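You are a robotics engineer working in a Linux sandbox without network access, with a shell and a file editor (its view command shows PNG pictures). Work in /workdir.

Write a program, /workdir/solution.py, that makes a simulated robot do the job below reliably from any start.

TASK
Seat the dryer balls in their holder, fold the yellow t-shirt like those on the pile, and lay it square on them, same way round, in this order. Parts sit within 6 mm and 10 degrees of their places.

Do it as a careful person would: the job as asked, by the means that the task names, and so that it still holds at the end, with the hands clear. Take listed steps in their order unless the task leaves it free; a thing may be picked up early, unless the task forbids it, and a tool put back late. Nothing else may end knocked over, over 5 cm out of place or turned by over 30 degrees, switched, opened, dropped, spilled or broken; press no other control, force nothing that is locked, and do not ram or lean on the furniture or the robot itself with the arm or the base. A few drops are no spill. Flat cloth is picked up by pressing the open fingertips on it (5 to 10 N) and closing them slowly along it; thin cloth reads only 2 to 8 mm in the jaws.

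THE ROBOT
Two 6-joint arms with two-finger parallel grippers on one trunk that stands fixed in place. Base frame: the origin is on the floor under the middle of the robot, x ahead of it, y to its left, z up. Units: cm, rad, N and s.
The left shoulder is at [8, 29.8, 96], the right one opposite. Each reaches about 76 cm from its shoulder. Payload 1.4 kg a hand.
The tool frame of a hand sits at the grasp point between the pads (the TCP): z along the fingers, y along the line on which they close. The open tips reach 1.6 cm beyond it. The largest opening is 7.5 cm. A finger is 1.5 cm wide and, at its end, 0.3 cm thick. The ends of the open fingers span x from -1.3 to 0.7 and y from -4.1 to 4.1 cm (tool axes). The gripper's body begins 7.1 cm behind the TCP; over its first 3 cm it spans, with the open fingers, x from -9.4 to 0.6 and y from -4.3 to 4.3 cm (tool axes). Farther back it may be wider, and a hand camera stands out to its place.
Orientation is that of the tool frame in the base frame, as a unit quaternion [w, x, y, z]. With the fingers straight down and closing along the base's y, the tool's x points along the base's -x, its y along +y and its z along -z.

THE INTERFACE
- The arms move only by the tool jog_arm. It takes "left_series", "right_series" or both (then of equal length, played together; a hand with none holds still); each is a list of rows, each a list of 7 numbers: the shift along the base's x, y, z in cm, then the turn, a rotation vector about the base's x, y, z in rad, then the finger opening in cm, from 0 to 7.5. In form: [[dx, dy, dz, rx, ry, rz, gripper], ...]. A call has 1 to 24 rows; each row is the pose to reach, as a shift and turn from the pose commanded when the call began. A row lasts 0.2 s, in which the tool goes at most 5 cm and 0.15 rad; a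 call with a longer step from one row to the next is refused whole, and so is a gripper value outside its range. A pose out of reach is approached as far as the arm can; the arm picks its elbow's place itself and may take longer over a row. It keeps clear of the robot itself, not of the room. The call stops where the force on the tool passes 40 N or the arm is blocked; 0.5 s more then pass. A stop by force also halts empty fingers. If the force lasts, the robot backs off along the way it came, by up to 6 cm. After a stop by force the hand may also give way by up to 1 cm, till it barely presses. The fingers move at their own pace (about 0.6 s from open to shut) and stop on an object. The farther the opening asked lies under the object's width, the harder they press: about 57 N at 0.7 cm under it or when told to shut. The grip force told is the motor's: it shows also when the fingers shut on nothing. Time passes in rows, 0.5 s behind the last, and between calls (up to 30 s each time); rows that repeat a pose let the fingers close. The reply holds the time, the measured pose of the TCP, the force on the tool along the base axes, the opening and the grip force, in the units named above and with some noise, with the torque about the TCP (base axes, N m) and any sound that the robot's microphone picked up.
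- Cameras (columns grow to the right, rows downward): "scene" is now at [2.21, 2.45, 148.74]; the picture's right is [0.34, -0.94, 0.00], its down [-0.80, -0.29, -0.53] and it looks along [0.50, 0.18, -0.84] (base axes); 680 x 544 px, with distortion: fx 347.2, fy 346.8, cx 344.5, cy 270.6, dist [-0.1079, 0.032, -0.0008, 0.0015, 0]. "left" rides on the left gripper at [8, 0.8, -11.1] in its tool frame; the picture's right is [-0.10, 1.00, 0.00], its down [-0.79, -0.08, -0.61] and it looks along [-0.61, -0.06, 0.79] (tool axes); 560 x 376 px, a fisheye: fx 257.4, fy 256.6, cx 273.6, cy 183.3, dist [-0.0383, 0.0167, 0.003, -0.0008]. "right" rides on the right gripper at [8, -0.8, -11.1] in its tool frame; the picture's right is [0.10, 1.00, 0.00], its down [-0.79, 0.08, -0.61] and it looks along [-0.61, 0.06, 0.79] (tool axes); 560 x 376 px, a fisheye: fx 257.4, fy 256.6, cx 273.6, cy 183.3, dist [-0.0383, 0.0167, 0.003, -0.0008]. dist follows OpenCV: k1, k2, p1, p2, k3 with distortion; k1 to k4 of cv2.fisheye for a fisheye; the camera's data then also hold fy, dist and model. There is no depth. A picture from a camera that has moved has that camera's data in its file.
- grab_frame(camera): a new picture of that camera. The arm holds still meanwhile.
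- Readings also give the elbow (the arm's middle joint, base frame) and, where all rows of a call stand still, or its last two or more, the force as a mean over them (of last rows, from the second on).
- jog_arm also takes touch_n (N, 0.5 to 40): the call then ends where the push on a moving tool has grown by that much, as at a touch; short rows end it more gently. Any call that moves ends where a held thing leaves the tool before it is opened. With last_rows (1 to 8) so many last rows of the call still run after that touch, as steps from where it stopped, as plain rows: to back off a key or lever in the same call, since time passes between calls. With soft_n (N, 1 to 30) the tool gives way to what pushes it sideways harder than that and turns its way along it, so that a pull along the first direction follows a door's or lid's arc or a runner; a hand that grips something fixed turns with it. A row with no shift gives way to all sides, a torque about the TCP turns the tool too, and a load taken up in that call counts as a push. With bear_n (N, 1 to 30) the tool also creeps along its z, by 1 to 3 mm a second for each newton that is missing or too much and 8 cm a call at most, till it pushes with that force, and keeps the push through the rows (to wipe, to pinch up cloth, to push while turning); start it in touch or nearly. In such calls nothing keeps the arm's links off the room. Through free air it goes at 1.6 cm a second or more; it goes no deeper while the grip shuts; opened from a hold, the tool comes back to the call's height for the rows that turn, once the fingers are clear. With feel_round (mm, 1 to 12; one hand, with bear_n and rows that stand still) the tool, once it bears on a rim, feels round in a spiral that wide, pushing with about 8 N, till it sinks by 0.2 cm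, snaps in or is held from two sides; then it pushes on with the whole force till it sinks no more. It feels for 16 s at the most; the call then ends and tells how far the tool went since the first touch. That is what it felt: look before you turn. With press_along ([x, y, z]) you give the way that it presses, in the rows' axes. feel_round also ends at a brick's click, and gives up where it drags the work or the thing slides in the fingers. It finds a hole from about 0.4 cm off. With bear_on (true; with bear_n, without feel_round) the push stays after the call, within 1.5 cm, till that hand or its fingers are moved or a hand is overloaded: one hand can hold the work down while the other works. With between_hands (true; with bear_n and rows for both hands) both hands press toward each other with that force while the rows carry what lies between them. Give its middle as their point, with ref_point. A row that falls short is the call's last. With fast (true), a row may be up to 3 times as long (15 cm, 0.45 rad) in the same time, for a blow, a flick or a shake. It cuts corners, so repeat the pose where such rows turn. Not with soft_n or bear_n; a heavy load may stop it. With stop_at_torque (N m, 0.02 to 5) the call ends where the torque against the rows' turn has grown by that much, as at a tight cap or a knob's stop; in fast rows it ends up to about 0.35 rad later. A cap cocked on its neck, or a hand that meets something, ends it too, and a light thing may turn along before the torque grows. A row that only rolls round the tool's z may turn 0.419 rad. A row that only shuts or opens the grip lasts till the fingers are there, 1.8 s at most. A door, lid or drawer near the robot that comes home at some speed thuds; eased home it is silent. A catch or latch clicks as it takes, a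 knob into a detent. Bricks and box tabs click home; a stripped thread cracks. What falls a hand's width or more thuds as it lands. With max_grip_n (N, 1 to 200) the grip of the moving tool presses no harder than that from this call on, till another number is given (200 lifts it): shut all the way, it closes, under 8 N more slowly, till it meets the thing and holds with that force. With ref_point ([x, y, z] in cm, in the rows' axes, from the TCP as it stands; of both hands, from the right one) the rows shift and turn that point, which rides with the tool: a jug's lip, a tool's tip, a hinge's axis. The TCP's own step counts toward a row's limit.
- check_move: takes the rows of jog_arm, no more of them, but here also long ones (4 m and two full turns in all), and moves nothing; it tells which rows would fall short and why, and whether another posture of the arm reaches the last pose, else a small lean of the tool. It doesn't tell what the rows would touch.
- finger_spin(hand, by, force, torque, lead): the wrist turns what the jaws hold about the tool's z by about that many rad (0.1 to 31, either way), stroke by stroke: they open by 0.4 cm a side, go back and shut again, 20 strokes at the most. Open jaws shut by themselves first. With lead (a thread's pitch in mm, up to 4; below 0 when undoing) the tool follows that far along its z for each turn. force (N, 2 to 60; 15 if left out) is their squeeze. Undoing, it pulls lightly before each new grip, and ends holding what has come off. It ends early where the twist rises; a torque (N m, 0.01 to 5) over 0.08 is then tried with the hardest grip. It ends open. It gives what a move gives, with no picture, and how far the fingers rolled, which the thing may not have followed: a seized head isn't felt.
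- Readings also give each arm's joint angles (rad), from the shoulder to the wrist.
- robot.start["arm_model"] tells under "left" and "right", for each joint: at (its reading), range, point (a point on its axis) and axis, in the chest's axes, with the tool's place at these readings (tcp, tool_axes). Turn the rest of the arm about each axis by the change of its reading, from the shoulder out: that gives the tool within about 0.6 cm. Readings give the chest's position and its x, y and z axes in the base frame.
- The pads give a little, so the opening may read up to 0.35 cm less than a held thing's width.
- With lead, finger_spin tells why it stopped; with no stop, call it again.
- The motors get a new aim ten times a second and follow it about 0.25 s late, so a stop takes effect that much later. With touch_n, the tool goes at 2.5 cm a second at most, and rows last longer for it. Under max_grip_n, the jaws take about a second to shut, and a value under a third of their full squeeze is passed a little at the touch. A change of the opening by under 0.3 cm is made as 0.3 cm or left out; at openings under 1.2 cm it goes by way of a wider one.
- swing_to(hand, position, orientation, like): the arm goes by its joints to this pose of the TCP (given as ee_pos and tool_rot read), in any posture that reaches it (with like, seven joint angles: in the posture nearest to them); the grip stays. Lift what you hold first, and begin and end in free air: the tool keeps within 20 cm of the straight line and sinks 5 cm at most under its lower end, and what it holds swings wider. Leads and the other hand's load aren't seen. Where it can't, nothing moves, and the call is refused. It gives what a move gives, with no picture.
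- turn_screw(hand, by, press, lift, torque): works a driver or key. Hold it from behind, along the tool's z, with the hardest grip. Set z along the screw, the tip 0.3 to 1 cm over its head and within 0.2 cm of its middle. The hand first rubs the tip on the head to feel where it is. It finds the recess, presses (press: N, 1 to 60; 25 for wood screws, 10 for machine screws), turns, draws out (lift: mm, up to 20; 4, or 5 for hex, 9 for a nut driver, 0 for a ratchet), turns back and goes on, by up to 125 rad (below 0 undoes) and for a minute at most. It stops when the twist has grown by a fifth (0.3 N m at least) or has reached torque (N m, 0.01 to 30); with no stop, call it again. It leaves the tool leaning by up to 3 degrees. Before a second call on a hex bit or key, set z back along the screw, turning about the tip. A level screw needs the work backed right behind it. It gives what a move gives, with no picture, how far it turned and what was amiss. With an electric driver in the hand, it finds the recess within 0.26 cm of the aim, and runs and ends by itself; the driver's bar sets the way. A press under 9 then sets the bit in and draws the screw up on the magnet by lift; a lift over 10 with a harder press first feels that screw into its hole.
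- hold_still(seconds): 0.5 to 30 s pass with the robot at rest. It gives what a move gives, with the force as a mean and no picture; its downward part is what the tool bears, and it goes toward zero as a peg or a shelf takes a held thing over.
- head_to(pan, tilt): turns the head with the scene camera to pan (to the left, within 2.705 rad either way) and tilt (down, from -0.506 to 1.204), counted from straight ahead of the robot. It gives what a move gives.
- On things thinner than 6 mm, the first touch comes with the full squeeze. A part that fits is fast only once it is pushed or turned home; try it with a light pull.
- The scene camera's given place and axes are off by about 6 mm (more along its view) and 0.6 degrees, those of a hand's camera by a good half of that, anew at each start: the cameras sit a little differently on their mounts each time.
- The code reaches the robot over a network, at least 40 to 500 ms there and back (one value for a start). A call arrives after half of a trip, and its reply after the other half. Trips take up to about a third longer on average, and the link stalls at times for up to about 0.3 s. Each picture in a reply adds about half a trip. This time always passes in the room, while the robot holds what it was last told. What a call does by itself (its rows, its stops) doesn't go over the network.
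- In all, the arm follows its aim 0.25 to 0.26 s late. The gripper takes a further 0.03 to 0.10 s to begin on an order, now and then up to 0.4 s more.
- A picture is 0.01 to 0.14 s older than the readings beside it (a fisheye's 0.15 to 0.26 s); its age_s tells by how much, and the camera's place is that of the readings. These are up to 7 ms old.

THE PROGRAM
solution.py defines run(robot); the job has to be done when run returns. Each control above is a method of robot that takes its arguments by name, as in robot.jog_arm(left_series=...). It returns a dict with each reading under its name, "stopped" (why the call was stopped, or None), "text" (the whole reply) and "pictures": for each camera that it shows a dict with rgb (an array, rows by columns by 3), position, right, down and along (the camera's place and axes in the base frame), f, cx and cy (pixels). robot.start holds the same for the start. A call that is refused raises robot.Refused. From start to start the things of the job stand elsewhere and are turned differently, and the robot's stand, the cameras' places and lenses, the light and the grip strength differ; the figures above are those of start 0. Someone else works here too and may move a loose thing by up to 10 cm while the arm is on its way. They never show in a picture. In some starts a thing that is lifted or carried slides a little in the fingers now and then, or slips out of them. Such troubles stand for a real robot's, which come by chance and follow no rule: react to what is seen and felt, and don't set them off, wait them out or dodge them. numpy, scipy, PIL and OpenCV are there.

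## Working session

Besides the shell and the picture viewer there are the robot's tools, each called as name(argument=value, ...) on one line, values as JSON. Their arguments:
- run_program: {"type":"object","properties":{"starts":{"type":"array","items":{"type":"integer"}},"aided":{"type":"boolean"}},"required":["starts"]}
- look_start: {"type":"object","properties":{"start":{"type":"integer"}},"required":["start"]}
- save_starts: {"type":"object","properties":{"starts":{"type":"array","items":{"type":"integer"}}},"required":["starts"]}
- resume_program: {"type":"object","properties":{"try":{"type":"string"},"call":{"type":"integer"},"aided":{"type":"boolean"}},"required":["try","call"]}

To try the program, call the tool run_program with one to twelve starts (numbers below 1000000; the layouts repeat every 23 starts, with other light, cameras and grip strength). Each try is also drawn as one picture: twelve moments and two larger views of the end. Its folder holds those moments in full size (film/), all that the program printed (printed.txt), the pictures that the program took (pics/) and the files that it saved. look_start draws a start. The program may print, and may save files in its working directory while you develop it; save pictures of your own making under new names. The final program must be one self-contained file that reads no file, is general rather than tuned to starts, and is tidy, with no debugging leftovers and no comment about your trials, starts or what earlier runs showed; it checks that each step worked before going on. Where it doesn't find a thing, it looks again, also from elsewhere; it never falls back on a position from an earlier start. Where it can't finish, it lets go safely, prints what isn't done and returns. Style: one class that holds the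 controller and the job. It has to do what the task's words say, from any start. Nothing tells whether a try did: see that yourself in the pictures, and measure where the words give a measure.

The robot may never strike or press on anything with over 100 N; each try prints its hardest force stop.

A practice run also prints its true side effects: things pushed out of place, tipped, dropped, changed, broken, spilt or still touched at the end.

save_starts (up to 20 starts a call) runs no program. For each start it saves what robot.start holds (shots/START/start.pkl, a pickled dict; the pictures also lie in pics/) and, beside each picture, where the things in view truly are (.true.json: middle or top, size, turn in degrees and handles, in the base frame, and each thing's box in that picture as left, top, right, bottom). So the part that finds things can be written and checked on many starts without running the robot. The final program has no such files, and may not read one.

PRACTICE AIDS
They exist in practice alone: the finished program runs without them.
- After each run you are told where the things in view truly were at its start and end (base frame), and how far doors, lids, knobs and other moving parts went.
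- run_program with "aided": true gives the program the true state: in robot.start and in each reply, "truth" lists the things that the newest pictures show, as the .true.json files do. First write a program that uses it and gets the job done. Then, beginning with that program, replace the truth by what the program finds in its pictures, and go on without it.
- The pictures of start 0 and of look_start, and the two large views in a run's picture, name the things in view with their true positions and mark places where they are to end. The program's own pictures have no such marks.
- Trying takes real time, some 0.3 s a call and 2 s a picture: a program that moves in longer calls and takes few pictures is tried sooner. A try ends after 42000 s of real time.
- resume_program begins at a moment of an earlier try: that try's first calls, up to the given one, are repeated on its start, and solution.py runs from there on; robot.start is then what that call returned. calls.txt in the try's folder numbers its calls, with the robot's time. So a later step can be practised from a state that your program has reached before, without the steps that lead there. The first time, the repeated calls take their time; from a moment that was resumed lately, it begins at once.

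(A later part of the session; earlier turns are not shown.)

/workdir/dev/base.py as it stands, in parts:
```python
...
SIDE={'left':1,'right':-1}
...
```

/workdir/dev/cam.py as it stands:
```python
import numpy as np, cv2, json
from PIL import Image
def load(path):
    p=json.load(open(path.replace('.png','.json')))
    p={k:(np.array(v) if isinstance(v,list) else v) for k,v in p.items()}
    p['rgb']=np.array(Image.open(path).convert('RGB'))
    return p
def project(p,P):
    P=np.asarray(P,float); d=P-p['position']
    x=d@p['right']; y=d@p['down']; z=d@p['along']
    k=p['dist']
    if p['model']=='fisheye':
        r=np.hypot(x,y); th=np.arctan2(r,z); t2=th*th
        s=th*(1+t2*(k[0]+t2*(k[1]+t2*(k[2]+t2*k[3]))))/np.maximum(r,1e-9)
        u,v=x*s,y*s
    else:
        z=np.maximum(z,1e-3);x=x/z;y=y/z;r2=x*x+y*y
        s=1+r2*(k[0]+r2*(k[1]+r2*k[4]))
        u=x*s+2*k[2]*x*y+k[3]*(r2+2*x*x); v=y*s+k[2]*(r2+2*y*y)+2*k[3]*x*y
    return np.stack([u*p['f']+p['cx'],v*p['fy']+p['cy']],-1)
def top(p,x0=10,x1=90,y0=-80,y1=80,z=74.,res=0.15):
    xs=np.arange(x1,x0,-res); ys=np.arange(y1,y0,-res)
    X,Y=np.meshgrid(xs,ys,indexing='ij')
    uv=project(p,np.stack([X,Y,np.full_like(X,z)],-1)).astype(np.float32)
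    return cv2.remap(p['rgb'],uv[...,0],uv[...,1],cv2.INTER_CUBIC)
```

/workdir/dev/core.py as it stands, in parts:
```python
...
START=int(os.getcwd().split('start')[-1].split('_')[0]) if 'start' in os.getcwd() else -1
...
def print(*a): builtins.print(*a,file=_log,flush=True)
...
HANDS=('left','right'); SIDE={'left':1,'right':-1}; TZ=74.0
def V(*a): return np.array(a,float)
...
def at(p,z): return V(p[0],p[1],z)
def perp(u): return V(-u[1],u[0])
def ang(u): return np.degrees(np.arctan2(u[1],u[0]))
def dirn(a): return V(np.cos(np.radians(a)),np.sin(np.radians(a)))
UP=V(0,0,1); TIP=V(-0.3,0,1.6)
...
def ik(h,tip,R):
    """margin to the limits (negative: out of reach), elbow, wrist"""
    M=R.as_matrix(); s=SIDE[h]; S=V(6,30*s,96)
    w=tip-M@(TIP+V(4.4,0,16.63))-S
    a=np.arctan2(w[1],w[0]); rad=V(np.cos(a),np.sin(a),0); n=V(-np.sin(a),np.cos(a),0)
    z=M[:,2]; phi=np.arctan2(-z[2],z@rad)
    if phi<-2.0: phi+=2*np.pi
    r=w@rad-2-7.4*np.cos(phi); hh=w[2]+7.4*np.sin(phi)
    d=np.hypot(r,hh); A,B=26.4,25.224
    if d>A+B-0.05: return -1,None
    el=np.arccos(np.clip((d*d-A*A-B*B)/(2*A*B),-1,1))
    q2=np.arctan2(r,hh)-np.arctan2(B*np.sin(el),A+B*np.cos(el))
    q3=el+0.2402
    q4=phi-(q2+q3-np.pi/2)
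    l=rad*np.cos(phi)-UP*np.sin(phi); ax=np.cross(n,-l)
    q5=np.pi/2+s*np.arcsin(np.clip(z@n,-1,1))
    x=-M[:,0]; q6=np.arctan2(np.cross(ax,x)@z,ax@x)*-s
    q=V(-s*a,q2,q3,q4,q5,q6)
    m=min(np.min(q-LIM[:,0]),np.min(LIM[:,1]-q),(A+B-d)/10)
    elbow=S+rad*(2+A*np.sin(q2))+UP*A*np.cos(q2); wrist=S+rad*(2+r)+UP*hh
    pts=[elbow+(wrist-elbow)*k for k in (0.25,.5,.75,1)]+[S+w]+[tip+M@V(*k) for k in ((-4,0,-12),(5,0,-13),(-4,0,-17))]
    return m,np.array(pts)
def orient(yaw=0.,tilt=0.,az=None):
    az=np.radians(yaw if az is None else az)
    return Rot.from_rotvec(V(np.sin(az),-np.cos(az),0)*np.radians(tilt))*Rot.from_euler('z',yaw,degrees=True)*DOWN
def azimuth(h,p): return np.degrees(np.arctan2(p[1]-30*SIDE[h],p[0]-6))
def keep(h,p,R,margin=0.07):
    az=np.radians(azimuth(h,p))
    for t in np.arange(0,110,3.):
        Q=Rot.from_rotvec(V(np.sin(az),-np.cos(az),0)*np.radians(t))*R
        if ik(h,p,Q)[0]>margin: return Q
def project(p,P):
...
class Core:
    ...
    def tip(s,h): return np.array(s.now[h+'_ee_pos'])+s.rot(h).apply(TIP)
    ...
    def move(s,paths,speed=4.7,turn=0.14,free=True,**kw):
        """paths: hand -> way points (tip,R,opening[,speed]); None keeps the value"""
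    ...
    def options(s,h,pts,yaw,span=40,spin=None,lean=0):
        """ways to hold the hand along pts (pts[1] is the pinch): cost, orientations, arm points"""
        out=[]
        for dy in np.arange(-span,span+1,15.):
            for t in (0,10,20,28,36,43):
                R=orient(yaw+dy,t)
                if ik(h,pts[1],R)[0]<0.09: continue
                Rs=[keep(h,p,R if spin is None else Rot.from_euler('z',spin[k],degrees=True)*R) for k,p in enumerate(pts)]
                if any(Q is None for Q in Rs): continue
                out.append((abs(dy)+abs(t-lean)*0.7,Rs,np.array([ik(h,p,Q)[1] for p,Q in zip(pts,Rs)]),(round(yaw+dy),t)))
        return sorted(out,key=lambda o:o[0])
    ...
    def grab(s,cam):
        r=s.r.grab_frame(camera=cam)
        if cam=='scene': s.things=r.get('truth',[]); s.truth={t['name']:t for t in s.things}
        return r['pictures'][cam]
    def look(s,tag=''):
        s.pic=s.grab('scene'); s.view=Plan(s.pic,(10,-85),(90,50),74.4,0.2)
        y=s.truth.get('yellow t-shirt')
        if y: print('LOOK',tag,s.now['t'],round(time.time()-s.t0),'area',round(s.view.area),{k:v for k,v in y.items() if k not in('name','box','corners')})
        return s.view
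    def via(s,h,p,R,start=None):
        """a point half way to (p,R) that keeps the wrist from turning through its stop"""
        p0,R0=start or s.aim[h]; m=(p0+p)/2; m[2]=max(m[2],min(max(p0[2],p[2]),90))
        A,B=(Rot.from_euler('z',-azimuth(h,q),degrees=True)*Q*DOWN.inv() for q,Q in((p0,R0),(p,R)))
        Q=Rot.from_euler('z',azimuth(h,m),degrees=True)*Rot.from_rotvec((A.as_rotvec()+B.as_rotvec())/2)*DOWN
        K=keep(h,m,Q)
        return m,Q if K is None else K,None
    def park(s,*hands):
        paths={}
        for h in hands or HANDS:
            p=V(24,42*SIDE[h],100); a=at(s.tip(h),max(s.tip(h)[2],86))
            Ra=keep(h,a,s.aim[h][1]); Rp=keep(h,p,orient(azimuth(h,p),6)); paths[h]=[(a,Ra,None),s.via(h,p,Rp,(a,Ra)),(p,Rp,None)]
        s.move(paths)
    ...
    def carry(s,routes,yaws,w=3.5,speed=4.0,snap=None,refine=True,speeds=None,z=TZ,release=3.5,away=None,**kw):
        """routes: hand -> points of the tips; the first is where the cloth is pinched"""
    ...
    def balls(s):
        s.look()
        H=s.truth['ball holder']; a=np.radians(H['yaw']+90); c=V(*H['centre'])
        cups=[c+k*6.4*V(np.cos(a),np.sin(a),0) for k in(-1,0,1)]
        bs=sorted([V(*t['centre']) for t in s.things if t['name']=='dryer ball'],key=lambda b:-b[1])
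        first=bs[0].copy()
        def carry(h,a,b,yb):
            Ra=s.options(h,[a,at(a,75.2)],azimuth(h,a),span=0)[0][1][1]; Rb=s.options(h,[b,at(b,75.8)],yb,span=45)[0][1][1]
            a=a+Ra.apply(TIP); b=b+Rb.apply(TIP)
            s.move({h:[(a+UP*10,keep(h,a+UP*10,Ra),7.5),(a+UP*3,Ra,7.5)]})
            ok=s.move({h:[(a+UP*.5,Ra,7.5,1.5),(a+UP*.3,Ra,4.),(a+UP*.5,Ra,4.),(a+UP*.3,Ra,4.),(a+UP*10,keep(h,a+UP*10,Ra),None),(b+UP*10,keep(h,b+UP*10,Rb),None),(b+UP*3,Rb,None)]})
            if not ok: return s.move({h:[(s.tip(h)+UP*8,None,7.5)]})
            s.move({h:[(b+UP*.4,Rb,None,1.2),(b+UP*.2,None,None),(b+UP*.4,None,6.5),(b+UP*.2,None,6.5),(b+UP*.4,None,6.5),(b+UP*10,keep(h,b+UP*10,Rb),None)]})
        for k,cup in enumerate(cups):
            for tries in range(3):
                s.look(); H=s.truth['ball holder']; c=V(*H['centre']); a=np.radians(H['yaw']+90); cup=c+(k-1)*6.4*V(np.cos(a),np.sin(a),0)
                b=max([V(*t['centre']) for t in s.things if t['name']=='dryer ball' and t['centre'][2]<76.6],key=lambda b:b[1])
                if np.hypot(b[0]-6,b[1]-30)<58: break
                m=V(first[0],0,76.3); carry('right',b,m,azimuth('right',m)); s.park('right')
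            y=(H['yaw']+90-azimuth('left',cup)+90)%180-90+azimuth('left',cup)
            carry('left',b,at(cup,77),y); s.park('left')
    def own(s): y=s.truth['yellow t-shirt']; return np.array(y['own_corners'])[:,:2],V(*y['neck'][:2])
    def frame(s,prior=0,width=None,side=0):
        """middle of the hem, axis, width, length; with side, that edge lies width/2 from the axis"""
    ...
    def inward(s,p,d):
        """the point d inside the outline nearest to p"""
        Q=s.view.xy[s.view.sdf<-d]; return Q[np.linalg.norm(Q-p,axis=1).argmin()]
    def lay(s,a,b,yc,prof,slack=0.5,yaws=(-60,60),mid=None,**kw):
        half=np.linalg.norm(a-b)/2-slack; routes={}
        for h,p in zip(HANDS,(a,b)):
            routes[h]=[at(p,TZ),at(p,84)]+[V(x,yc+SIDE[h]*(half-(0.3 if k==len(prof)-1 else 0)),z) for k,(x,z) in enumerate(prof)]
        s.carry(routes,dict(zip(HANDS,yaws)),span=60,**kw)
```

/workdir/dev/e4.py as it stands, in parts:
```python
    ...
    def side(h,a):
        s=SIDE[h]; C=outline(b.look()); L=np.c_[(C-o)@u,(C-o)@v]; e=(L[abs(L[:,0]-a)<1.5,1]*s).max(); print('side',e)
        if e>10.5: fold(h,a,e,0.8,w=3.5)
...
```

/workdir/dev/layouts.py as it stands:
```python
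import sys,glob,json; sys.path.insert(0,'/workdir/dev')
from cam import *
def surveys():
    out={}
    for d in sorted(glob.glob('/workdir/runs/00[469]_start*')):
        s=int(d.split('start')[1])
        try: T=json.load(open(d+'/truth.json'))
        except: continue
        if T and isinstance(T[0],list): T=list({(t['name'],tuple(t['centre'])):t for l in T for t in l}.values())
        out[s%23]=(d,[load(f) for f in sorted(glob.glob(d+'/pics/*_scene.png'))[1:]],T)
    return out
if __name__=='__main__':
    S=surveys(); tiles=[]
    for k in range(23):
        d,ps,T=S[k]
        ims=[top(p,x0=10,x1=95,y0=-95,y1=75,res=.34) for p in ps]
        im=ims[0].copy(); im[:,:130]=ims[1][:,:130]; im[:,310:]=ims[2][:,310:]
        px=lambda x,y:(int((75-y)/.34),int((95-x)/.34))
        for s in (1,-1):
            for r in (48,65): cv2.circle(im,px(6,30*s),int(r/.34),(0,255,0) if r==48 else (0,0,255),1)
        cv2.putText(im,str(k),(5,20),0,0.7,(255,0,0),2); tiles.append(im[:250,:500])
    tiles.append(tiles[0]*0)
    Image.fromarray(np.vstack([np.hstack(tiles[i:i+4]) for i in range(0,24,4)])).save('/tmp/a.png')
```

```bash
cd /workdir; python3 - <<'E'
import sys; sys.path.insert(0,'dev')
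from layouts import *
S=surveys()
for k in sorted(S):
    d,p,T=S[k]
    T=T if isinstance(T,list) else list(T.values())
    T=T+[t for c in('scene','left','right') for t in json.load(open(f'shots/{k}/pics/000_{c}.true.json'))['things']]
    g=lambda n:[t for t in T if n in t['name']]
    y=g('yellow')[0]; r=(g('red')+[None])[0]; h=(g('holder')+[None])[0]
    print(k,'heap',y['centre'][:2],np.round(np.array(y['neck'][:2])-y['centre'][:2]),np.round(np.array(y['own_corners'][3][:2])-y['centre'][:2]),'pile',r and (r['centre'][:2],(r['yaw']+90+180)%360-180),'holder',h and (h['centre'][:2],round(h['yaw']+90)%180),'balls',list({tuple(round(v) for v in b['centre'][:2]) for b in g('dryer')}))
E
```

```text
0 heap [54.4, -0.3] [ 2. 12.] [ 5. -5.] pile ([59.0, -22.0], -23.0) holder ([43.7, 38.6], 95) balls [(40, -8), (57, 32), (56, 23)]
1 heap [52.0, -30.7] [-3. 12.] [ 7. -3.] pile ([49.8, -67.1], 38.0) holder ([52.7, 18.2], 126) balls [(35, -6), (51, -11), (41, -13)]
2 heap [57.6, -24.0] [ 2. 12.] [ 5. -5.] pile None holder ([49.6, 23.3], 54) balls [(50, -5), (38, 4), (42, -15)]
3 heap [52.9, -17.7] [ 4. 11.] [ 4. -6.] pile ([51.2, -54.6], -6.0) holder ([53.6, 25.4], 146) balls [(60, 1), (45, -28), (50, 4)]
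4 heap [42.8, -9.7] [ 1. 12.] [ 6. -5.] pile ([49.4, -55.9], 37.0) holder ([47.6, 15.2], 12) balls [(28, -4), (46, -29), (42, 30)]
5 heap [56.3, -19.5] [-1. 12.] [ 6. -4.] pile None holder ([57.2, 24.7], 6) balls [(36, -17), (47, 12), (54, 3)]
6 heap [49.7, -7.2] [-1. 12.] [ 6. -4.] pile ([54.7, -49.9], 10.0) holder ([43.5, 30.4], 68) balls [(54, 15), (37, 13), (43, -32)]
7 heap [44.9, -20.0] [ 1. 12.] [ 5. -5.] pile ([44.1, -52.0], 4.0) holder ([38.6, 32.9], 176) balls [(36, 8), (39, -36), (26, -9)]
8 heap [51.3, -34.2] [ 2. 12.] [ 5. -5.] pile ([41.7, -67.1], -5.0) holder ([37.1, 14.8], 89) balls [(35, -27), (56, 8), (34, -14)]
9 heap [60.2, -11.7] [ 3. 12.] [ 4. -6.] pile None holder ([58.5, 21.0], 95) balls [(49, 36), (45, 2), (47, 16)]
10 heap [44.5, 13.8] [-2. 12.] [ 6. -3.] pile ([41.8, -24.9], -16.0) holder ([34.2, 61.7], 100) balls [(36, 28), (47, 41), (33, 0)]
11 heap [41.0, -22.5] [ 1. 12.] [ 6. -5.] pile ([38.0, -48.9], -7.0) holder ([46.2, 25.7], 138) balls [(25, -27), (30, 8), (30, -3)]
12 heap [48.1, -9.4] [ 1. 12.] [ 6. -4.] pile ([45.4, -40.3], 24.0) holder ([46.5, 8.5], 10) balls [(40, 20), (33, -2), (35, -16)]
13 heap [54.1, -10.9] [ 2. 12.] [ 5. -5.] pile ([53.5, -39.7], -2.0) holder ([44.6, 28.8], 166) balls [(52, 12), (45, -24), (38, 8)]
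14 heap [54.0, 3.4] [-2. 12.] [ 6. -3.] pile ([47.1, -32.6], 16.0) holder ([55.8, 51.6], 40) balls [(46, 36), (55, 30), (38, -1)]
15 heap [56.5, -11.6] [-3. 12.] [ 7. -3.] pile None holder ([58.8, 23.4], 178) balls [(43, -36), (40, 27), (38, -13)]
16 heap [42.9, -7.6] [ 2. 12.] [ 5. -5.] pile ([47.6, -49.7], -25.0) holder ([49.9, 32.3], 58) balls [(37, 14), (41, -22), (56, 13)]
17 heap [51.7, -12.7] [ 2. 12.] [ 5. -5.] pile ([40.1, -59.0], 2.0) holder ([57.8, 27.0], 178) balls [(34, -13), (36, -39), (38, -2)]
18 heap [47.8, -5.2] [ 1. 12.] [ 5. -5.] pile ([50.9, -39.3], 0.0) holder ([50.2, 24.3], 49) balls [(29, 16), (32, 29), (35, -18)]
19 heap [53.9, -6.5] [ 1. 12.] [ 5. -5.] pile ([55.3, -37.8], 15.0) holder ([53.1, 37.9], 46) balls [(57, 15), (41, -18), (46, 12)]
20 heap [45.7, -12.6] [ 2. 12.] [ 5. -5.] pile ([47.8, -55.1], 27.0) holder ([45.6, 30.6], 153) balls [(31, 14), (45, 18), (29, -26)]
21 heap [57.5, -27.0] [ 5. 11.] [ 4. -6.] pile ([54.1, -52.7], -3.0) holder ([56.8, 26.1], 96) balls [(48, 4), (53, -6), (41, -32)]
22 heap [56.1, -12.3] [ 0. 12.] [ 6. -4.] pile ([50.4, -51.7], 22.0) holder ([49.1, 23.6], 109) balls [(39, -11), (42, 7), (50, 3)]
```

```bash
cd /workdir; python3 dev/layouts.py; python3 -c "
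from PIL import Image
im=Image.open('/tmp/a.png'); im.resize((1600,1200),Image.LANCZOS).save('/tmp/a.png')"
```

```text
(no output)
```

View /tmp/a.png

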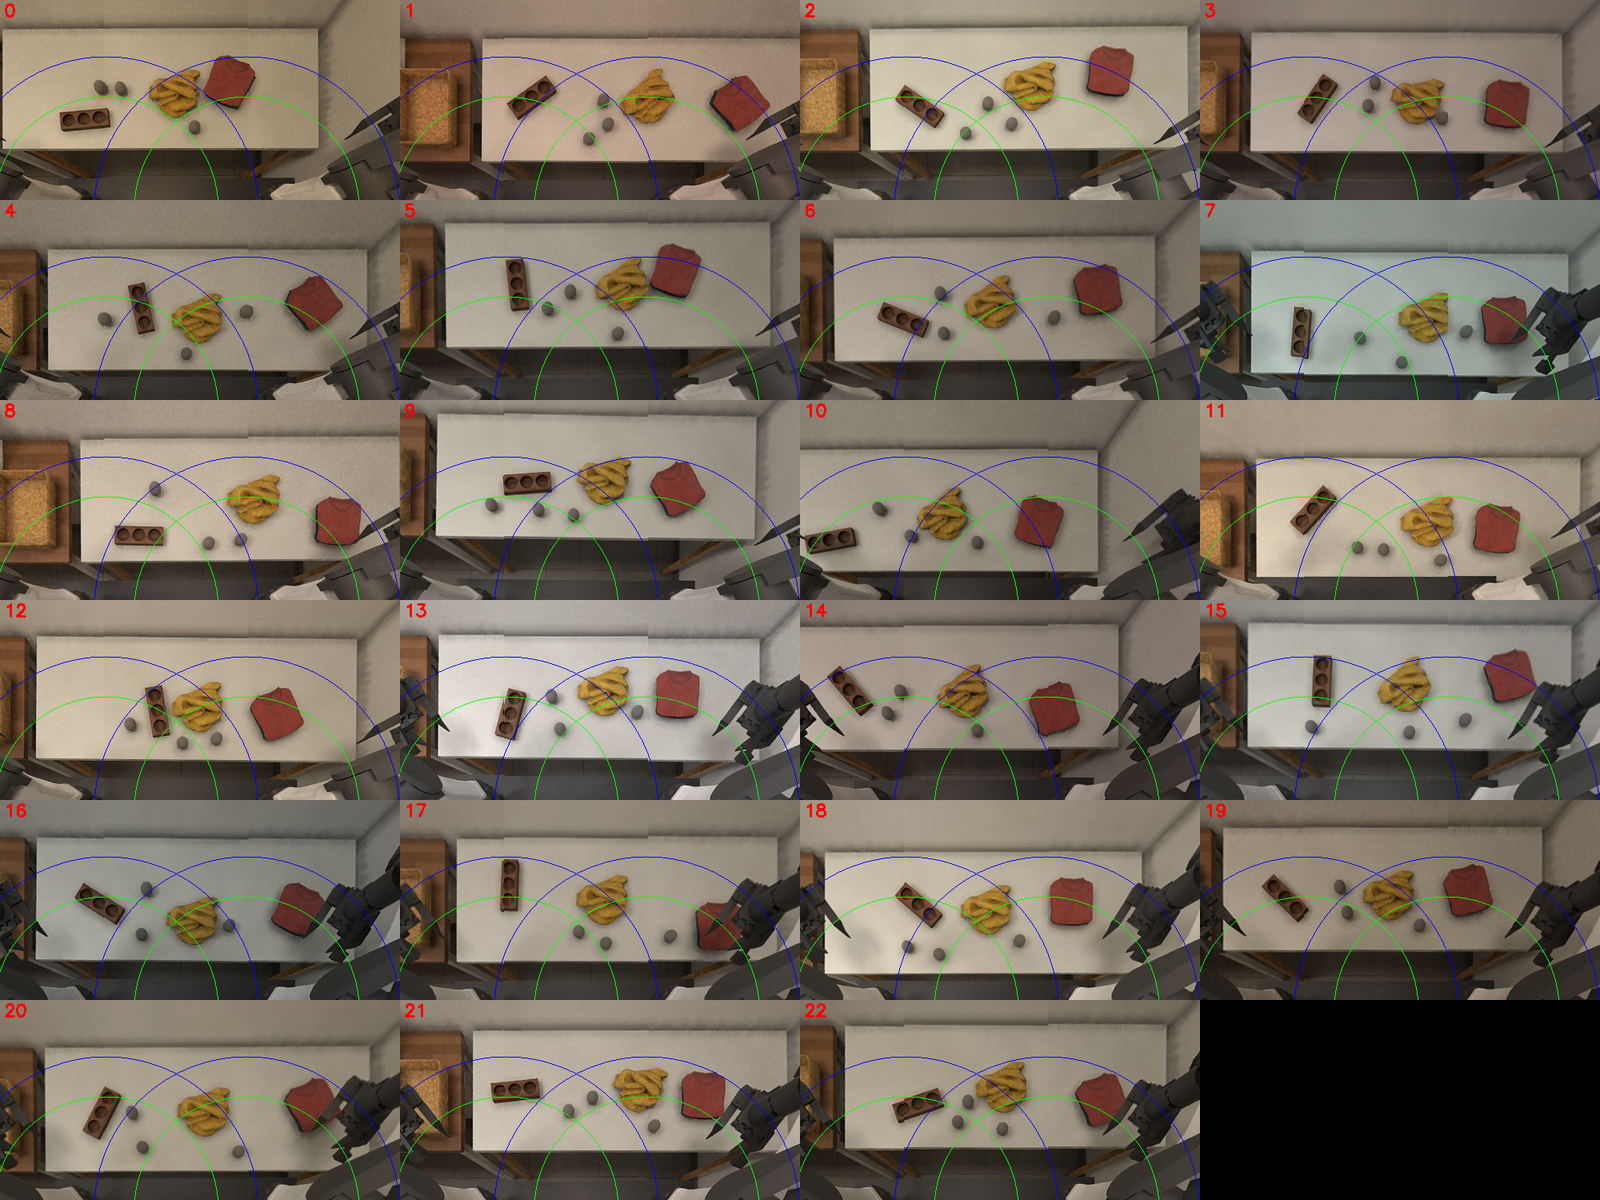

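```bash
cd /workdir; grep -n "def park" -A8 dev/base.py | head -20; python3 - <<'E'
s=open('dev/core.py').read()
s=s.replace("(A+B-d)/10)","(A+B-d)/25)")
s=s.replace("""def keep(h,p,R,margin=0.07):
    az=np.radians(azimuth(h,p))
    for t in np.arange(0,110,3.):
        Q=Rot.from_rotvec(V(np.sin(az),-np.cos(az),0)*np.radians(t))*R
        if ik(h,p,Q)[0]>margin: return Q""","""def keep(h,p,R,margin=0.1):
    az=np.radians(azimuth(h,p)); best=(0.03,None)
    for t in np.arange(0,110,3.):
        Q=Rot.from_rotvec(V(np.sin(az),-np.cos(az),0)*np.radians(t))*R; m=ik(h,p,Q)[0]
        if m>margin: return Q
        if m>best[0]+0.004: best=(m,Q)
    return best[1]""")
s=s.replace("""                if ik(h,pts[1],R)[0]<0.09: continue
                Rs=[keep(h,p,R if spin is None else Rot.from_euler('z',spin[k],degrees=True)*R) for k,p in enumerate(pts)]
""","""                m=ik(h,pts[1],R)[0]
                if m<0.04: continue
                Rs=[keep(h,p,R if spin is None else (spin[k] if isinstance(spin[k],Rot) else Rot.from_euler('z',spin[k],degrees=True))*R) for k,p in enumerate(pts)]; Rs[1]=R
""").replace("out.append((abs(dy)+abs(t-lean)*0.7,","out.append((abs(dy)+abs(t-lean)*0.7+max(0,0.1-m)*300,")
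s=s.replace("p=V(24,42*SIDE[h],100)","p=V(19,42*SIDE[h],100)")
s=s.replace("s.pic=s.grab('scene'); s.view","globals()['TAG']=tag; s.pic=s.grab('scene'); s.view")
a=s.index("        for k,cup in enumerate(cups):"); b=s.index("    def own(s)")
s=s[:a]+"""        for tries in range(9):
            s.look(); H=s.truth['ball holder']; c=V(*H['centre']); a=np.radians(H['yaw']+90); cups=[c+k*6.4*V(np.cos(a),np.sin(a),0) for k in(-1,0,1)]
            bs=[V(*t['centre']) for t in s.things if t['name']=='dryer ball']
            free=[c for c in cups if all(np.linalg.norm((b-c)[:2])>2 for b in bs)]; bs=[b for b in bs if b[2]<76.6]
            if not bs or not free: break
            b=max(bs,key=lambda b:b[1]); cup=free[0]
            if np.hypot(b[0]-6,b[1]-30)>58:
                m=V(first[0],6,76.3); carry('right',b,m,azimuth('right',m)); s.park('right'); continue
            y=(H['yaw']+90-azimuth('left',cup)+90)%180-90+azimuth('left',cup)
            carry('left',b,at(cup,77),y); s.park('left')
"""+s[b:]
open('dev/core.py','w').write(s)
E
cat > dev/e10.py <<'E'
def wrap(a): return (a+180)%360-180
def trail(p0,th0,p1,th1,ell):
    """a bent path from p0 to p1 at whose end a dragged thing that began with heading th0 has heading th1"""
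    g=np.arange(-40,41,2.); K=(p0+p1)/2+np.stack(np.meshgrid(g,g),-1).reshape(-1,2); t=np.linspace(0,1,41)[:,None,None]
    P=(1-t)**3*p0+3*t*(1-t)**2*(p0+K)/2+3*t*t*(1-t)*K+t**3*p1; th=np.full(len(K),np.radians(th0)); TH=[th]; side=0; length=0
    for d in np.diff(P,axis=0):
        a=np.arctan2(d[:,1],d[:,0])-th; ds=np.linalg.norm(d,axis=1); th=th+ds*np.sin(a)/ell; TH.append(th); side=np.maximum(side,1-np.cos(a)); length=length+ds
    k=(abs(wrap(np.degrees(th)-th1))+25*side+0.2*length).argmin()
    print('  trail',K[k],wrap(np.degrees(th[k])-th1),np.degrees(np.arccos(1-side[k])),length[k])
    return [(P[i,k],np.degrees(TH[i][k])) for i in range(0,41,4)]
def run(robot):
    b=Core(robot); b.park(); robot.head_to(pan=0.0,tilt=0.95); b.balls(); b.look('balls')
    var=START//23%6
    YC=-3; EDGE=26
    def slide(h,p,q,turn,z,force,grasp=False):
        y0=(azimuth(h,p)+azimuth(h,q))/2-turn/2; p=at(p+b.shift[h],z); q=at(q+b.shift[h],z)
        t=max((keep(h,k,orient(y))*orient(y).inv()).magnitude() for k,y in((p,y0),(q,y0+turn))); O=lambda k,y: orient(y,np.degrees(t),azimuth(h,k))
        R=O(p,y0); b.move({h:[b.via(h,p+UP*9,R),(p+UP*9,keep(h,p+UP*9,R),7.5),(p,R,7.5,2.5)]})
        if grasp: b.move({h:[(p,R,g) for g in(5,3,0,0,0)]},free=False); dz=2
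        else:
            b.now=robot.jog_arm(**{h+'_series':[[0,0,0,0,0,0,7.5]]*5},bear_n=force); dz=b.tip(h)[2]-z-0.2
            b.aim[h]=(b.tip(h)-b.bias[h],b.aim[h][1])
        print('  pressed',b.tip(h),b.now[h+'_contact_force'],b.now[h+'_opening'],np.degrees(t))
        b.move({h:[(p+(q-p)*k+UP*dz,O(p+(q-p)*k,y0+turn*k),None) for k in(.25,.5,.75,1)]+([(q,None,None)]+[(q,None,7.5)]*3 if grasp else [])+[(q+UP*9,keep(h,q+UP*9,O(q,y0+turn)),None)]}); b.park(h)
    c=b.view.P.mean(0); slide('right',c,V(44,YC),170,[75.3,77.5][var%2],5,grasp=var%2==0); b.look('turned')
    oc,n=b.own(); c=b.view.P.mean(0); C=b.view.C
    nk=b.inward(n,1.2); a=ang(n-c)-129; sl=b.inward(C[(C@dirn(a)).argmax()],1.2); print('  tips',nk,sl)
    sl_=np.linalg.norm(nk-sl)/2-9.5
    if var<3:
        b.lay(sl,nk,YC+3,[(32,112),(27,106),(41,86),(60,75.5)],slack=sl_,yaws=(-30,60),w=4,refine=False,speed=4.7)
        prof=[(33,107),(27,102),(39,85),(55,75.3)]
    else:
        b.lay(sl,nk,YC+3,[(56,112),(63,106),(49,86),(30,75.5)],slack=sl_,yaws=(-30,60),w=4,refine=False,speed=4.7)
        prof=[(53,107),(60,102),(47,85),(31,75.3)]
    b.look('s1')
    oc,n=b.own(); o=[b.inward(p,1.0) for p in sorted(oc[2:],key=lambda p:-p[1])]
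    b.lay(*o,YC,prof,slack=np.linalg.norm(o[0]-o[1])/2-19,yaws=(-45,45),speed=4.5); b.look('sleeves')
    o,u,W,L=b.frame(0 if var<3 else 180); C=b.view.C; C=C[(C-o)@u<9]
    pts=sorted([b.inward(C[(C@(-u+sg*perp(u))).argmax()],1.1) for sg in (1,-1)],key=lambda p:-p[1])
    prof=[[(36,114),(25,113),(35,104),(52,85),(65,75.3)],[(24,114),(22,104),(36,96),(52,84),(65,75.3)],[(36,114),(24,113),(36,102),(52,85),(66,75.3)]][var%3]
    b.lay(*pts,YC,prof,slack=-0.3,yaws=(-75,75),speed=4.5); b.look('hem')
    F=8.7; yaw=180; Wd=28.2
    def axes(width=None,side=0):
        nonlocal o,u,v,yaw,L
        o,u,w,L=b.frame(yaw,width,side); v=perp(u); yaw=ang(u); return w
    v=None; W=lambda a,bb,z=74: at(o+u*a+v*bb,z)
    def flap(h,a,e,e1,a1,roll):
        sg=-SIDE[h]; r=e1-F
        route=[W(a,sg*e)]+[W(a+(a1-a)*t/180,sg*(F+r*np.cos(np.radians(t))),74.6+r*0.8*np.sin(np.radians(t))) for t in (35,80,130)]+[W(a1,sg*(F-r+0.5),75.3+roll/80)]
        b.carry({h:route},{h:yaw-180},speed=3.2,span=30,spin=[Rot.from_rotvec(at(-u,0)*SIDE[h]*np.radians(roll*k)) for k in(0,0,.3,.7,1)])
    Wd=axes(); roll=[0,35,35,0,35,35][var]
    for h in HANDS:
        sg=-SIDE[h]
        for what in [('sleeve','corner'),('sleeve','corner'),('corner','sleeve')][var%3]:
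            C=np.c_[(b.view.C-o)@u,(b.view.C-o)@v*sg]
            if what=='sleeve':
                up=C[C[:,0]>16]; q=up[up[:,1]>up[:,1].max()-1.0].mean(0); q=b.inward(W(q[0],sg*q[1])[:2],0.8); q=V((q-o)@u,(q-o)@v*sg); print('  sleeve',h,q)
                flap(h,q[0],q[1],max(q[1],[19.5,19.5,18.5,18.5,20.5,19.5][var]),q[0],roll)
            else:
                e=np.median(C[(abs(C[:,0]-3.5)<1)&(C[:,1]>5),1])-0.7; flap(h,3.5,e,e,3.0,roll)
            b.look(what+h)
            if h=='left': axes(Wd,1)
            else: axes(2*Fl,-1)
        if h=='left':
            C=np.c_[(b.view.C-o)@u,(b.view.C-o)@v*sg]; Fl=np.median(C[(abs(C[:,0]-12)<10)&(C[:,1]>3),1]); print('  Fl',Fl)
    Wd=axes(); C=np.c_[(b.view.C-o)@u,(b.view.C-o)@v]; top=C[C[:,0]>L-5]; mid=(top[:,1].min()+top[:,1].max())/2
    def over(a0,a1):
        f=(a0+a1)/2; r=f-a0
        return [(a0,74)]+[(f-r*np.cos(t),74.5+abs(r)*.8*np.sin(t)) for t in np.radians([30,60,90,120,150])]+[(a1,76.3)]
    routes={}
    for h in HANDS:
        e=-SIDE[h]*6.5; t=top[abs(top[:,1]-mid-e)<1.0,0].max()-1.0; print('  shoulder',t,mid+e,L)
        routes[h]=[W(a,e+mid*(1-k/6),z) for k,(a,z) in enumerate(over(t,L-t-1.5))]
    b.carry(routes,{'left':-70,'right':70},span=30,lean=25,speed=3.5); b.look('half')
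    def packet(yaw):
        C=b.view.C; a=min(yaw+np.arange(-40,41.),key=lambda a:np.ptp(C@dirn(a))*np.ptp(C@dirn(a+90))); u=dirn(a); A=C@u; B=C@perp(u)
        c=u*(A.min()+A.max())/2+perp(u)*(B.min()+B.max())/2; print('  packet',c,a,round(np.ptp(B),1),round(np.ptp(A),1)); return c,u,np.ptp(B),np.ptp(A)
    c,u,Wd,L=packet(0); v=perp(u); yaw=ang(u); h='right'
    PC=V(47.6,-49.7); ph=-25; d=dirn(ph); dv=perp(d)
    k=[(-1,-1),(-1,-1),(0,-1),(-1,-1),(-1,-0.4),(-1,0)][var]
    p0=b.inward(c+u*k[0]*L/2+v*k[1]*Wd/2,1.1); r=V((p0-c)@u,(p0-c)@v); p1=PC+d*r[0]+dv*r[1]; th0=ang(p0-c)
    if var==5:
        route=[at(p0,74),at(p0+u*4,86),at(c+u*3,74+L+2),at(PC+d*8+dv*10,78+L+2),at(PC+d*9,78+L),at(PC+d*4,78.3+L-5),at(PC-d*3,78.3+6),at(p1,79.5)]
        b.carry({h:route},{h:yaw+90},spin=[0,0,0]+[ph-yaw]*5,span=15,speed=3.5,snap=[2],w=4)
    else:
        T=trail(p0,th0,p1,th0+ph-yaw,(r@r+60)/np.linalg.norm(r)); zs=[74]+[[80.5,83,81,87,82][var]]*8+[[80.5,81.5,80.5,83,81][var],79.5]
        b.carry({h:[at(p,z) for (p,_),z in zip(T,zs)]},{h:wrap(th0+90) if var<4 else 90+yaw-180},spin=[t-th0 for _,t in T],span=30,speed=2.5,w=4,snap=[7])
    robot.head_to(pan=-0.6,tilt=0.95); b.look('end')
E
cat > dev/mock.py <<'E'
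"""kinematic stand-in to catch errors before a slow run"""
import pickle,json,numpy as np,sys,os,glob,builtins
sys.path.insert(0,'/workdir/dev')
from cam import load
from scipy.spatial.transform import Rotation as Rot
class Refused(Exception): pass
def turned(path,c,c1,a):
    p=load('/workdir/runs/'+path+'_scene.png'); R=Rot.from_euler('z',a,degrees=True)
    p['position']=R.apply(p['position']-[*c,0])+[*c1,0]
    for k in('right','down','along'): p[k]=R.apply(p[k])
    return p
class Mock:
    Refused=Refused
    def __init__(s,st,g):
        s.start=pickle.load(open(f'/workdir/shots/{st%23}/start.pkl','rb')); s.n=dict(s.start); s.g=g; s.st=st
        th={}
        for c in ['scene','left','right']:
            for t in json.load(open(f'/workdir/shots/{st%23}/pics/000_{c}.true.json'))['things']: th[(t['name'],tuple(t['centre']))]=t
        s.truth=list(th.values()); s.k=0
    def check_move(s,**kw): return {'text':'every row is in reach'}
    def jog_arm(s,**kw):
        n=dict(s.n)
        for h in('left','right'):
            rows=kw.get(h+'_series')
            if not rows: continue
            assert len(rows)<=24
            p=np.array(n[h+'_ee_pos']);q=n[h+'_tool_rot'];R=Rot.from_quat([*q[1:],q[0]]); pr=np.zeros(7); f=3 if kw.get('fast') else 1
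            bad=[]
            for r in np.array(rows):
                assert np.linalg.norm(r[:3]-pr[:3])<=5*f and (Rot.from_rotvec(r[3:6])*Rot.from_rotvec(pr[3:6]).inv()).magnitude()<=.15*f and 0<=r[6]<=7.5,(r,pr)
                pr=r; Q=Rot.from_rotvec(r[3:6])*R; m=s.g['ik'](h,p+r[:3]+Q.apply(s.g['TIP']),Q)
                if m[0]<0.02: bad.append((np.round(p+r[:3]),round(m[0],2)))
            if bad: print('UNREACH',s.g.get('TAG'),h,len(bad),min(bad,key=lambda b:b[1]))
            q=(Rot.from_rotvec(pr[3:6])*R).as_quat(); n[h+'_ee_pos']=list(p+pr[:3]); n[h+'_tool_rot']=[q[3],*q[:3]]; n[h+'_opening']=max(pr[6],.3); N=len(rows)
        n['t']=round(n['t']+N*.2+.7,1); n['stopped']=None; s.n=n; return n
    def head_to(s,**kw): return s.n
    def hold_still(s,**kw): return s.n
    def grab_frame(s,camera):
        P=dict(s.start['pictures']); T=s.truth; tag=s.g.get('TAG'); far=s.st//23%6>=3; y={}
        A='014_start85/pics/0'
        if tag in('','balls'): P['scene']=turned(A+'32',(0,0),(0,0),0)
        elif tag=='turned': P['scene']=turned(A+'32',(43,-7),(44,-3),170); y=dict(neck=[40,-14,74])
        elif tag=='s1': P['scene']=turned(A+'42',(45,-5),(45,-3),180*far); y=dict(own_corners=[[0,0,0]]*2+([[36,15,74],[45,-14,74]] if far else [[54,-22,74],[45,9,74]]))
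        elif tag=='sleeves': P['scene']=turned(A+'54',(43,-5),(43,-3),180*far)
        elif tag=='half': P['scene']=turned('014_start39/pics/101',(35,-3.7),(57,-3),180)
        elif 'right' in tag and s.k>=3: P['scene']=turned('014_start39/pics/092',(46,-3),(46,-3),180)
        else: P['scene']=turned(A+'66',(46,-3),(46,-3),180)
        if camera=='scene' and tag[:6] in('sleeve','corner') and tag!='sleeves': s.k+=1
        return {'pictures':P,'truth':[dict(t,**y) if 'yellow' in t['name'] else t for t in T]}
if __name__=='__main__':
    for st in map(int,sys.argv[1:]):
        g={}; exec(open('/workdir/solution.py').read(),g); g['START']=st
        g['print']=builtins.print if os.environ.get('V') else lambda *a: None
        g['Core'].balls=lambda s: None
        print('==',st); m=Mock(st,g); g['run'](m); print(m.n['t'])
E
cat dev/core.py dev/e10.py > solution.py; python3 dev/mock.py 16 39 62 85 108 131 2>&1 | tail -40
```

```text
90:    def park(s,*hands):
91-        hands=hands or HANDS
92-        s.move(**{h:(V(20,52*SIDE[h],102),reach(h,V(20,52*SIDE[h],102),tilt=10),None) for h in hands})
93-import os,builtins
94-START=int(os.getcwd().split('start')[-1].split('_')[0]) if 'start' in os.getcwd() else -1
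95-_log=open('log.txt','a') if START>=0 else None
96-def print(*a):
97-    builtins.print(*a,file=_log,flush=True)
98-TZ=74.0
--
123:    def park(s,*hands):
124-        hands=hands or HANDS
125-        P={h:V(24,42*SIDE[h],100) for h in hands}
126-        s.move(**{h:[(V(*s.pos(h)[:2],max(s.pos(h)[2],88)),keep(h,V(*s.pos(h)[:2],max(s.pos(h)[2],88)),s.rot(h)),None),(P[h],reach(h,P[h],tilt=6),None)] for h in hands},speed=4.9,turn=0.147)
127-    def pinch(s,pts,w=4.0,press=0.4,over=8,pics=False):
128-        """pts: hand -> (xy,yaw)"""
129-        R={h:level(h,V(*p[:2],75.5),y) for h,(p,y) in pts.items()}
130-        P={h:tcp(V(*p[:2],TZ),R[h]) for h,(p,y) in pts.items()}
131-        s.move(**{h:[(P[h]+V(0,0,over),keep(h,P[h]+V(0,0,over),R[h]),w),(P[h]+V(0,0,2.5),R[h],w)] for h in pts})
== 16
161.2
== 39
160.8
== 62
160.6
== 85
160.5
== 108
165.3
== 131
163.9
```

```bash
cd /workdir; V=1 python3 dev/mock.py 39 131 2>&1 | grep -v "offset\|closed" | sed "s/{'centre.*//" | cut -c1-140; python3 - <<'E'
exec(open('/workdir/dev/core.py').read()); print=builtins.print
u=V(-1,0)
for h in HANDS: print(h,(Rot.from_rotvec(at(-u,0)*SIDE[h]*np.radians(35))*orient(0)).apply([0,0,1]))
E
```

```text
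== 39
LOOK balls 2.9 0 area 283 
  pressed [42.9 -7.3 77.5] [0.1, -0.4, 0.1] 7.5 0.0
LOOK turned 19.8 0 area 283 
  tips [ 40.4 -12.4] [37.8  7. ]
  style [(-30, 0), (60, 20)] gap 17.7
LOOK s1 37.9 1 area 736 
  style [(-45, 0), (45, 20)] gap 22.8
LOOK sleeves 55.2 1 area 749 
  frame [32.7 -8.2] 10 W 27.9 L 27.0 fill 1.0
  style [(-75, 0), (75, 0)] gap 17.7
LOOK hem 74.7 2 area 947 
  frame [63.3 -2.4] 180 W 28.3 L 34.5 fill 0.99
  sleeve left [22.5 17.6]
  style [(0, 0)] gap 99
LOOK sleeveleft 87.7 2 area 947 
  frame [63.3 -2.4] 180 W 28.3 L 34.5 fill 1.03
  style [(0, 28)] gap 99
LOOK cornerleft 100.7 2 area 947 
  frame [63.3 -2.4] 180 W 28.3 L 34.5 fill 1.03
  Fl 14.399999999998824
  sleeve right [25.1 15.6]
  style [(0, 0)] gap 99
LOOK sleeveright 113.7 2 area 947 
  frame [63.3 -2.6] 180 W 28.8 L 34.5 fill 0.95
  style [(0, 20)] gap 99
LOOK cornerright 126.5 3 area 596 
  frame [64.  -7.9] 179 W 28.8 L 33.4 fill 0.99
  frame [64.1 -2.9] 180 W 19.3 L 33.5 fill 0.97
  shoulder 30.949999999999804 -6.49999999999884 33.54999999999988
  shoulder 31.949999999999804 6.50000000000116 33.54999999999988
  style [(-70, 28), (70, 28)] gap 17.0
LOOK half 143.1 3 area 350 
  packet [57.  -3.1] 0.0 19.8 20.0
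  trail [ 72.8 -68.4] 0.5690252608581261 70.56728814697264 69.84644083020393
  style [(-45, 0)] gap 99
  held [(array([ 57.5, -56.4,  83. ]), 0.3, [0.1, -0.4, 0.1])]
LOOK end 160.8 3 area 947 
160.8
== 131
LOOK balls 2.9 0 area 283 
  pressed [42.9 -7.3 77.5] [0.1, -0.4, 0.1] 7.5 0.0
LOOK turned 19.8 0 area 283 
  tips [ 40.4 -12.4] [37.8  7. ]
  style [(-30, 0), (60, 20)] gap 17.1
LOOK s1 37.9 1 area 736 
  style [(-45, 0), (45, 0)] gap 20.4
LOOK sleeves 54.8 1 area 749 
  frame [53.3  2.2] -170 W 27.9 L 27.0 fill 1.0
  style [(-75, 0), (75, 20)] gap 21.8
LOOK hem 74.5 2 area 947 
  frame [63.3 -2.4] 180 W 28.3 L 34.5 fill 0.99
  style [(0, 28)] gap 99
LOOK cornerleft 87.5 2 area 947 
  frame [63.3 -2.4] 180 W 28.3 L 34.5 fill 1.03
  sleeve left [22.5 17.6]
  style [(0, 0)] gap 99
LOOK sleeveleft 100.5 2 area 947 
  frame [63.3 -2.4] 180 W 28.3 L 34.5 fill 1.03
  Fl 14.399999999998824
  style [(0, 20)] gap 99
LOOK cornerright 113.3 2 area 947 
  frame [63.3 -2.6] 180 W 28.8 L 34.5 fill 0.95
  sleeve right [25.1 15.4]
  style [(0, 0)] gap 99
LOOK sleeveright 126.3 3 area 596 
  frame [64.  -7.9] 179 W 28.8 L 33.4 fill 0.99
  frame [64.1 -2.9] 180 W 19.3 L 33.5 fill 0.97
  shoulder 30.949999999999804 -6.49999999999884 33.54999999999988
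  shoulder 31.949999999999804 6.50000000000116 33.54999999999988
  style [(-70, 28), (70, 28)] gap 17.0
LOOK half 142.9 3 area 350 
  packet [57.  -3.1] 0.0 19.8 20.0
  style [(90, 10)] gap 99
  held [(array([60. , -3.1, 96. ]), 0.3, [0.1, -0.4, 0.1])]
LOOK end 163.9 3 area 947 
163.9
left [ 0.   0.6 -0.8]
right [ 0.  -0.6 -0.8]
```

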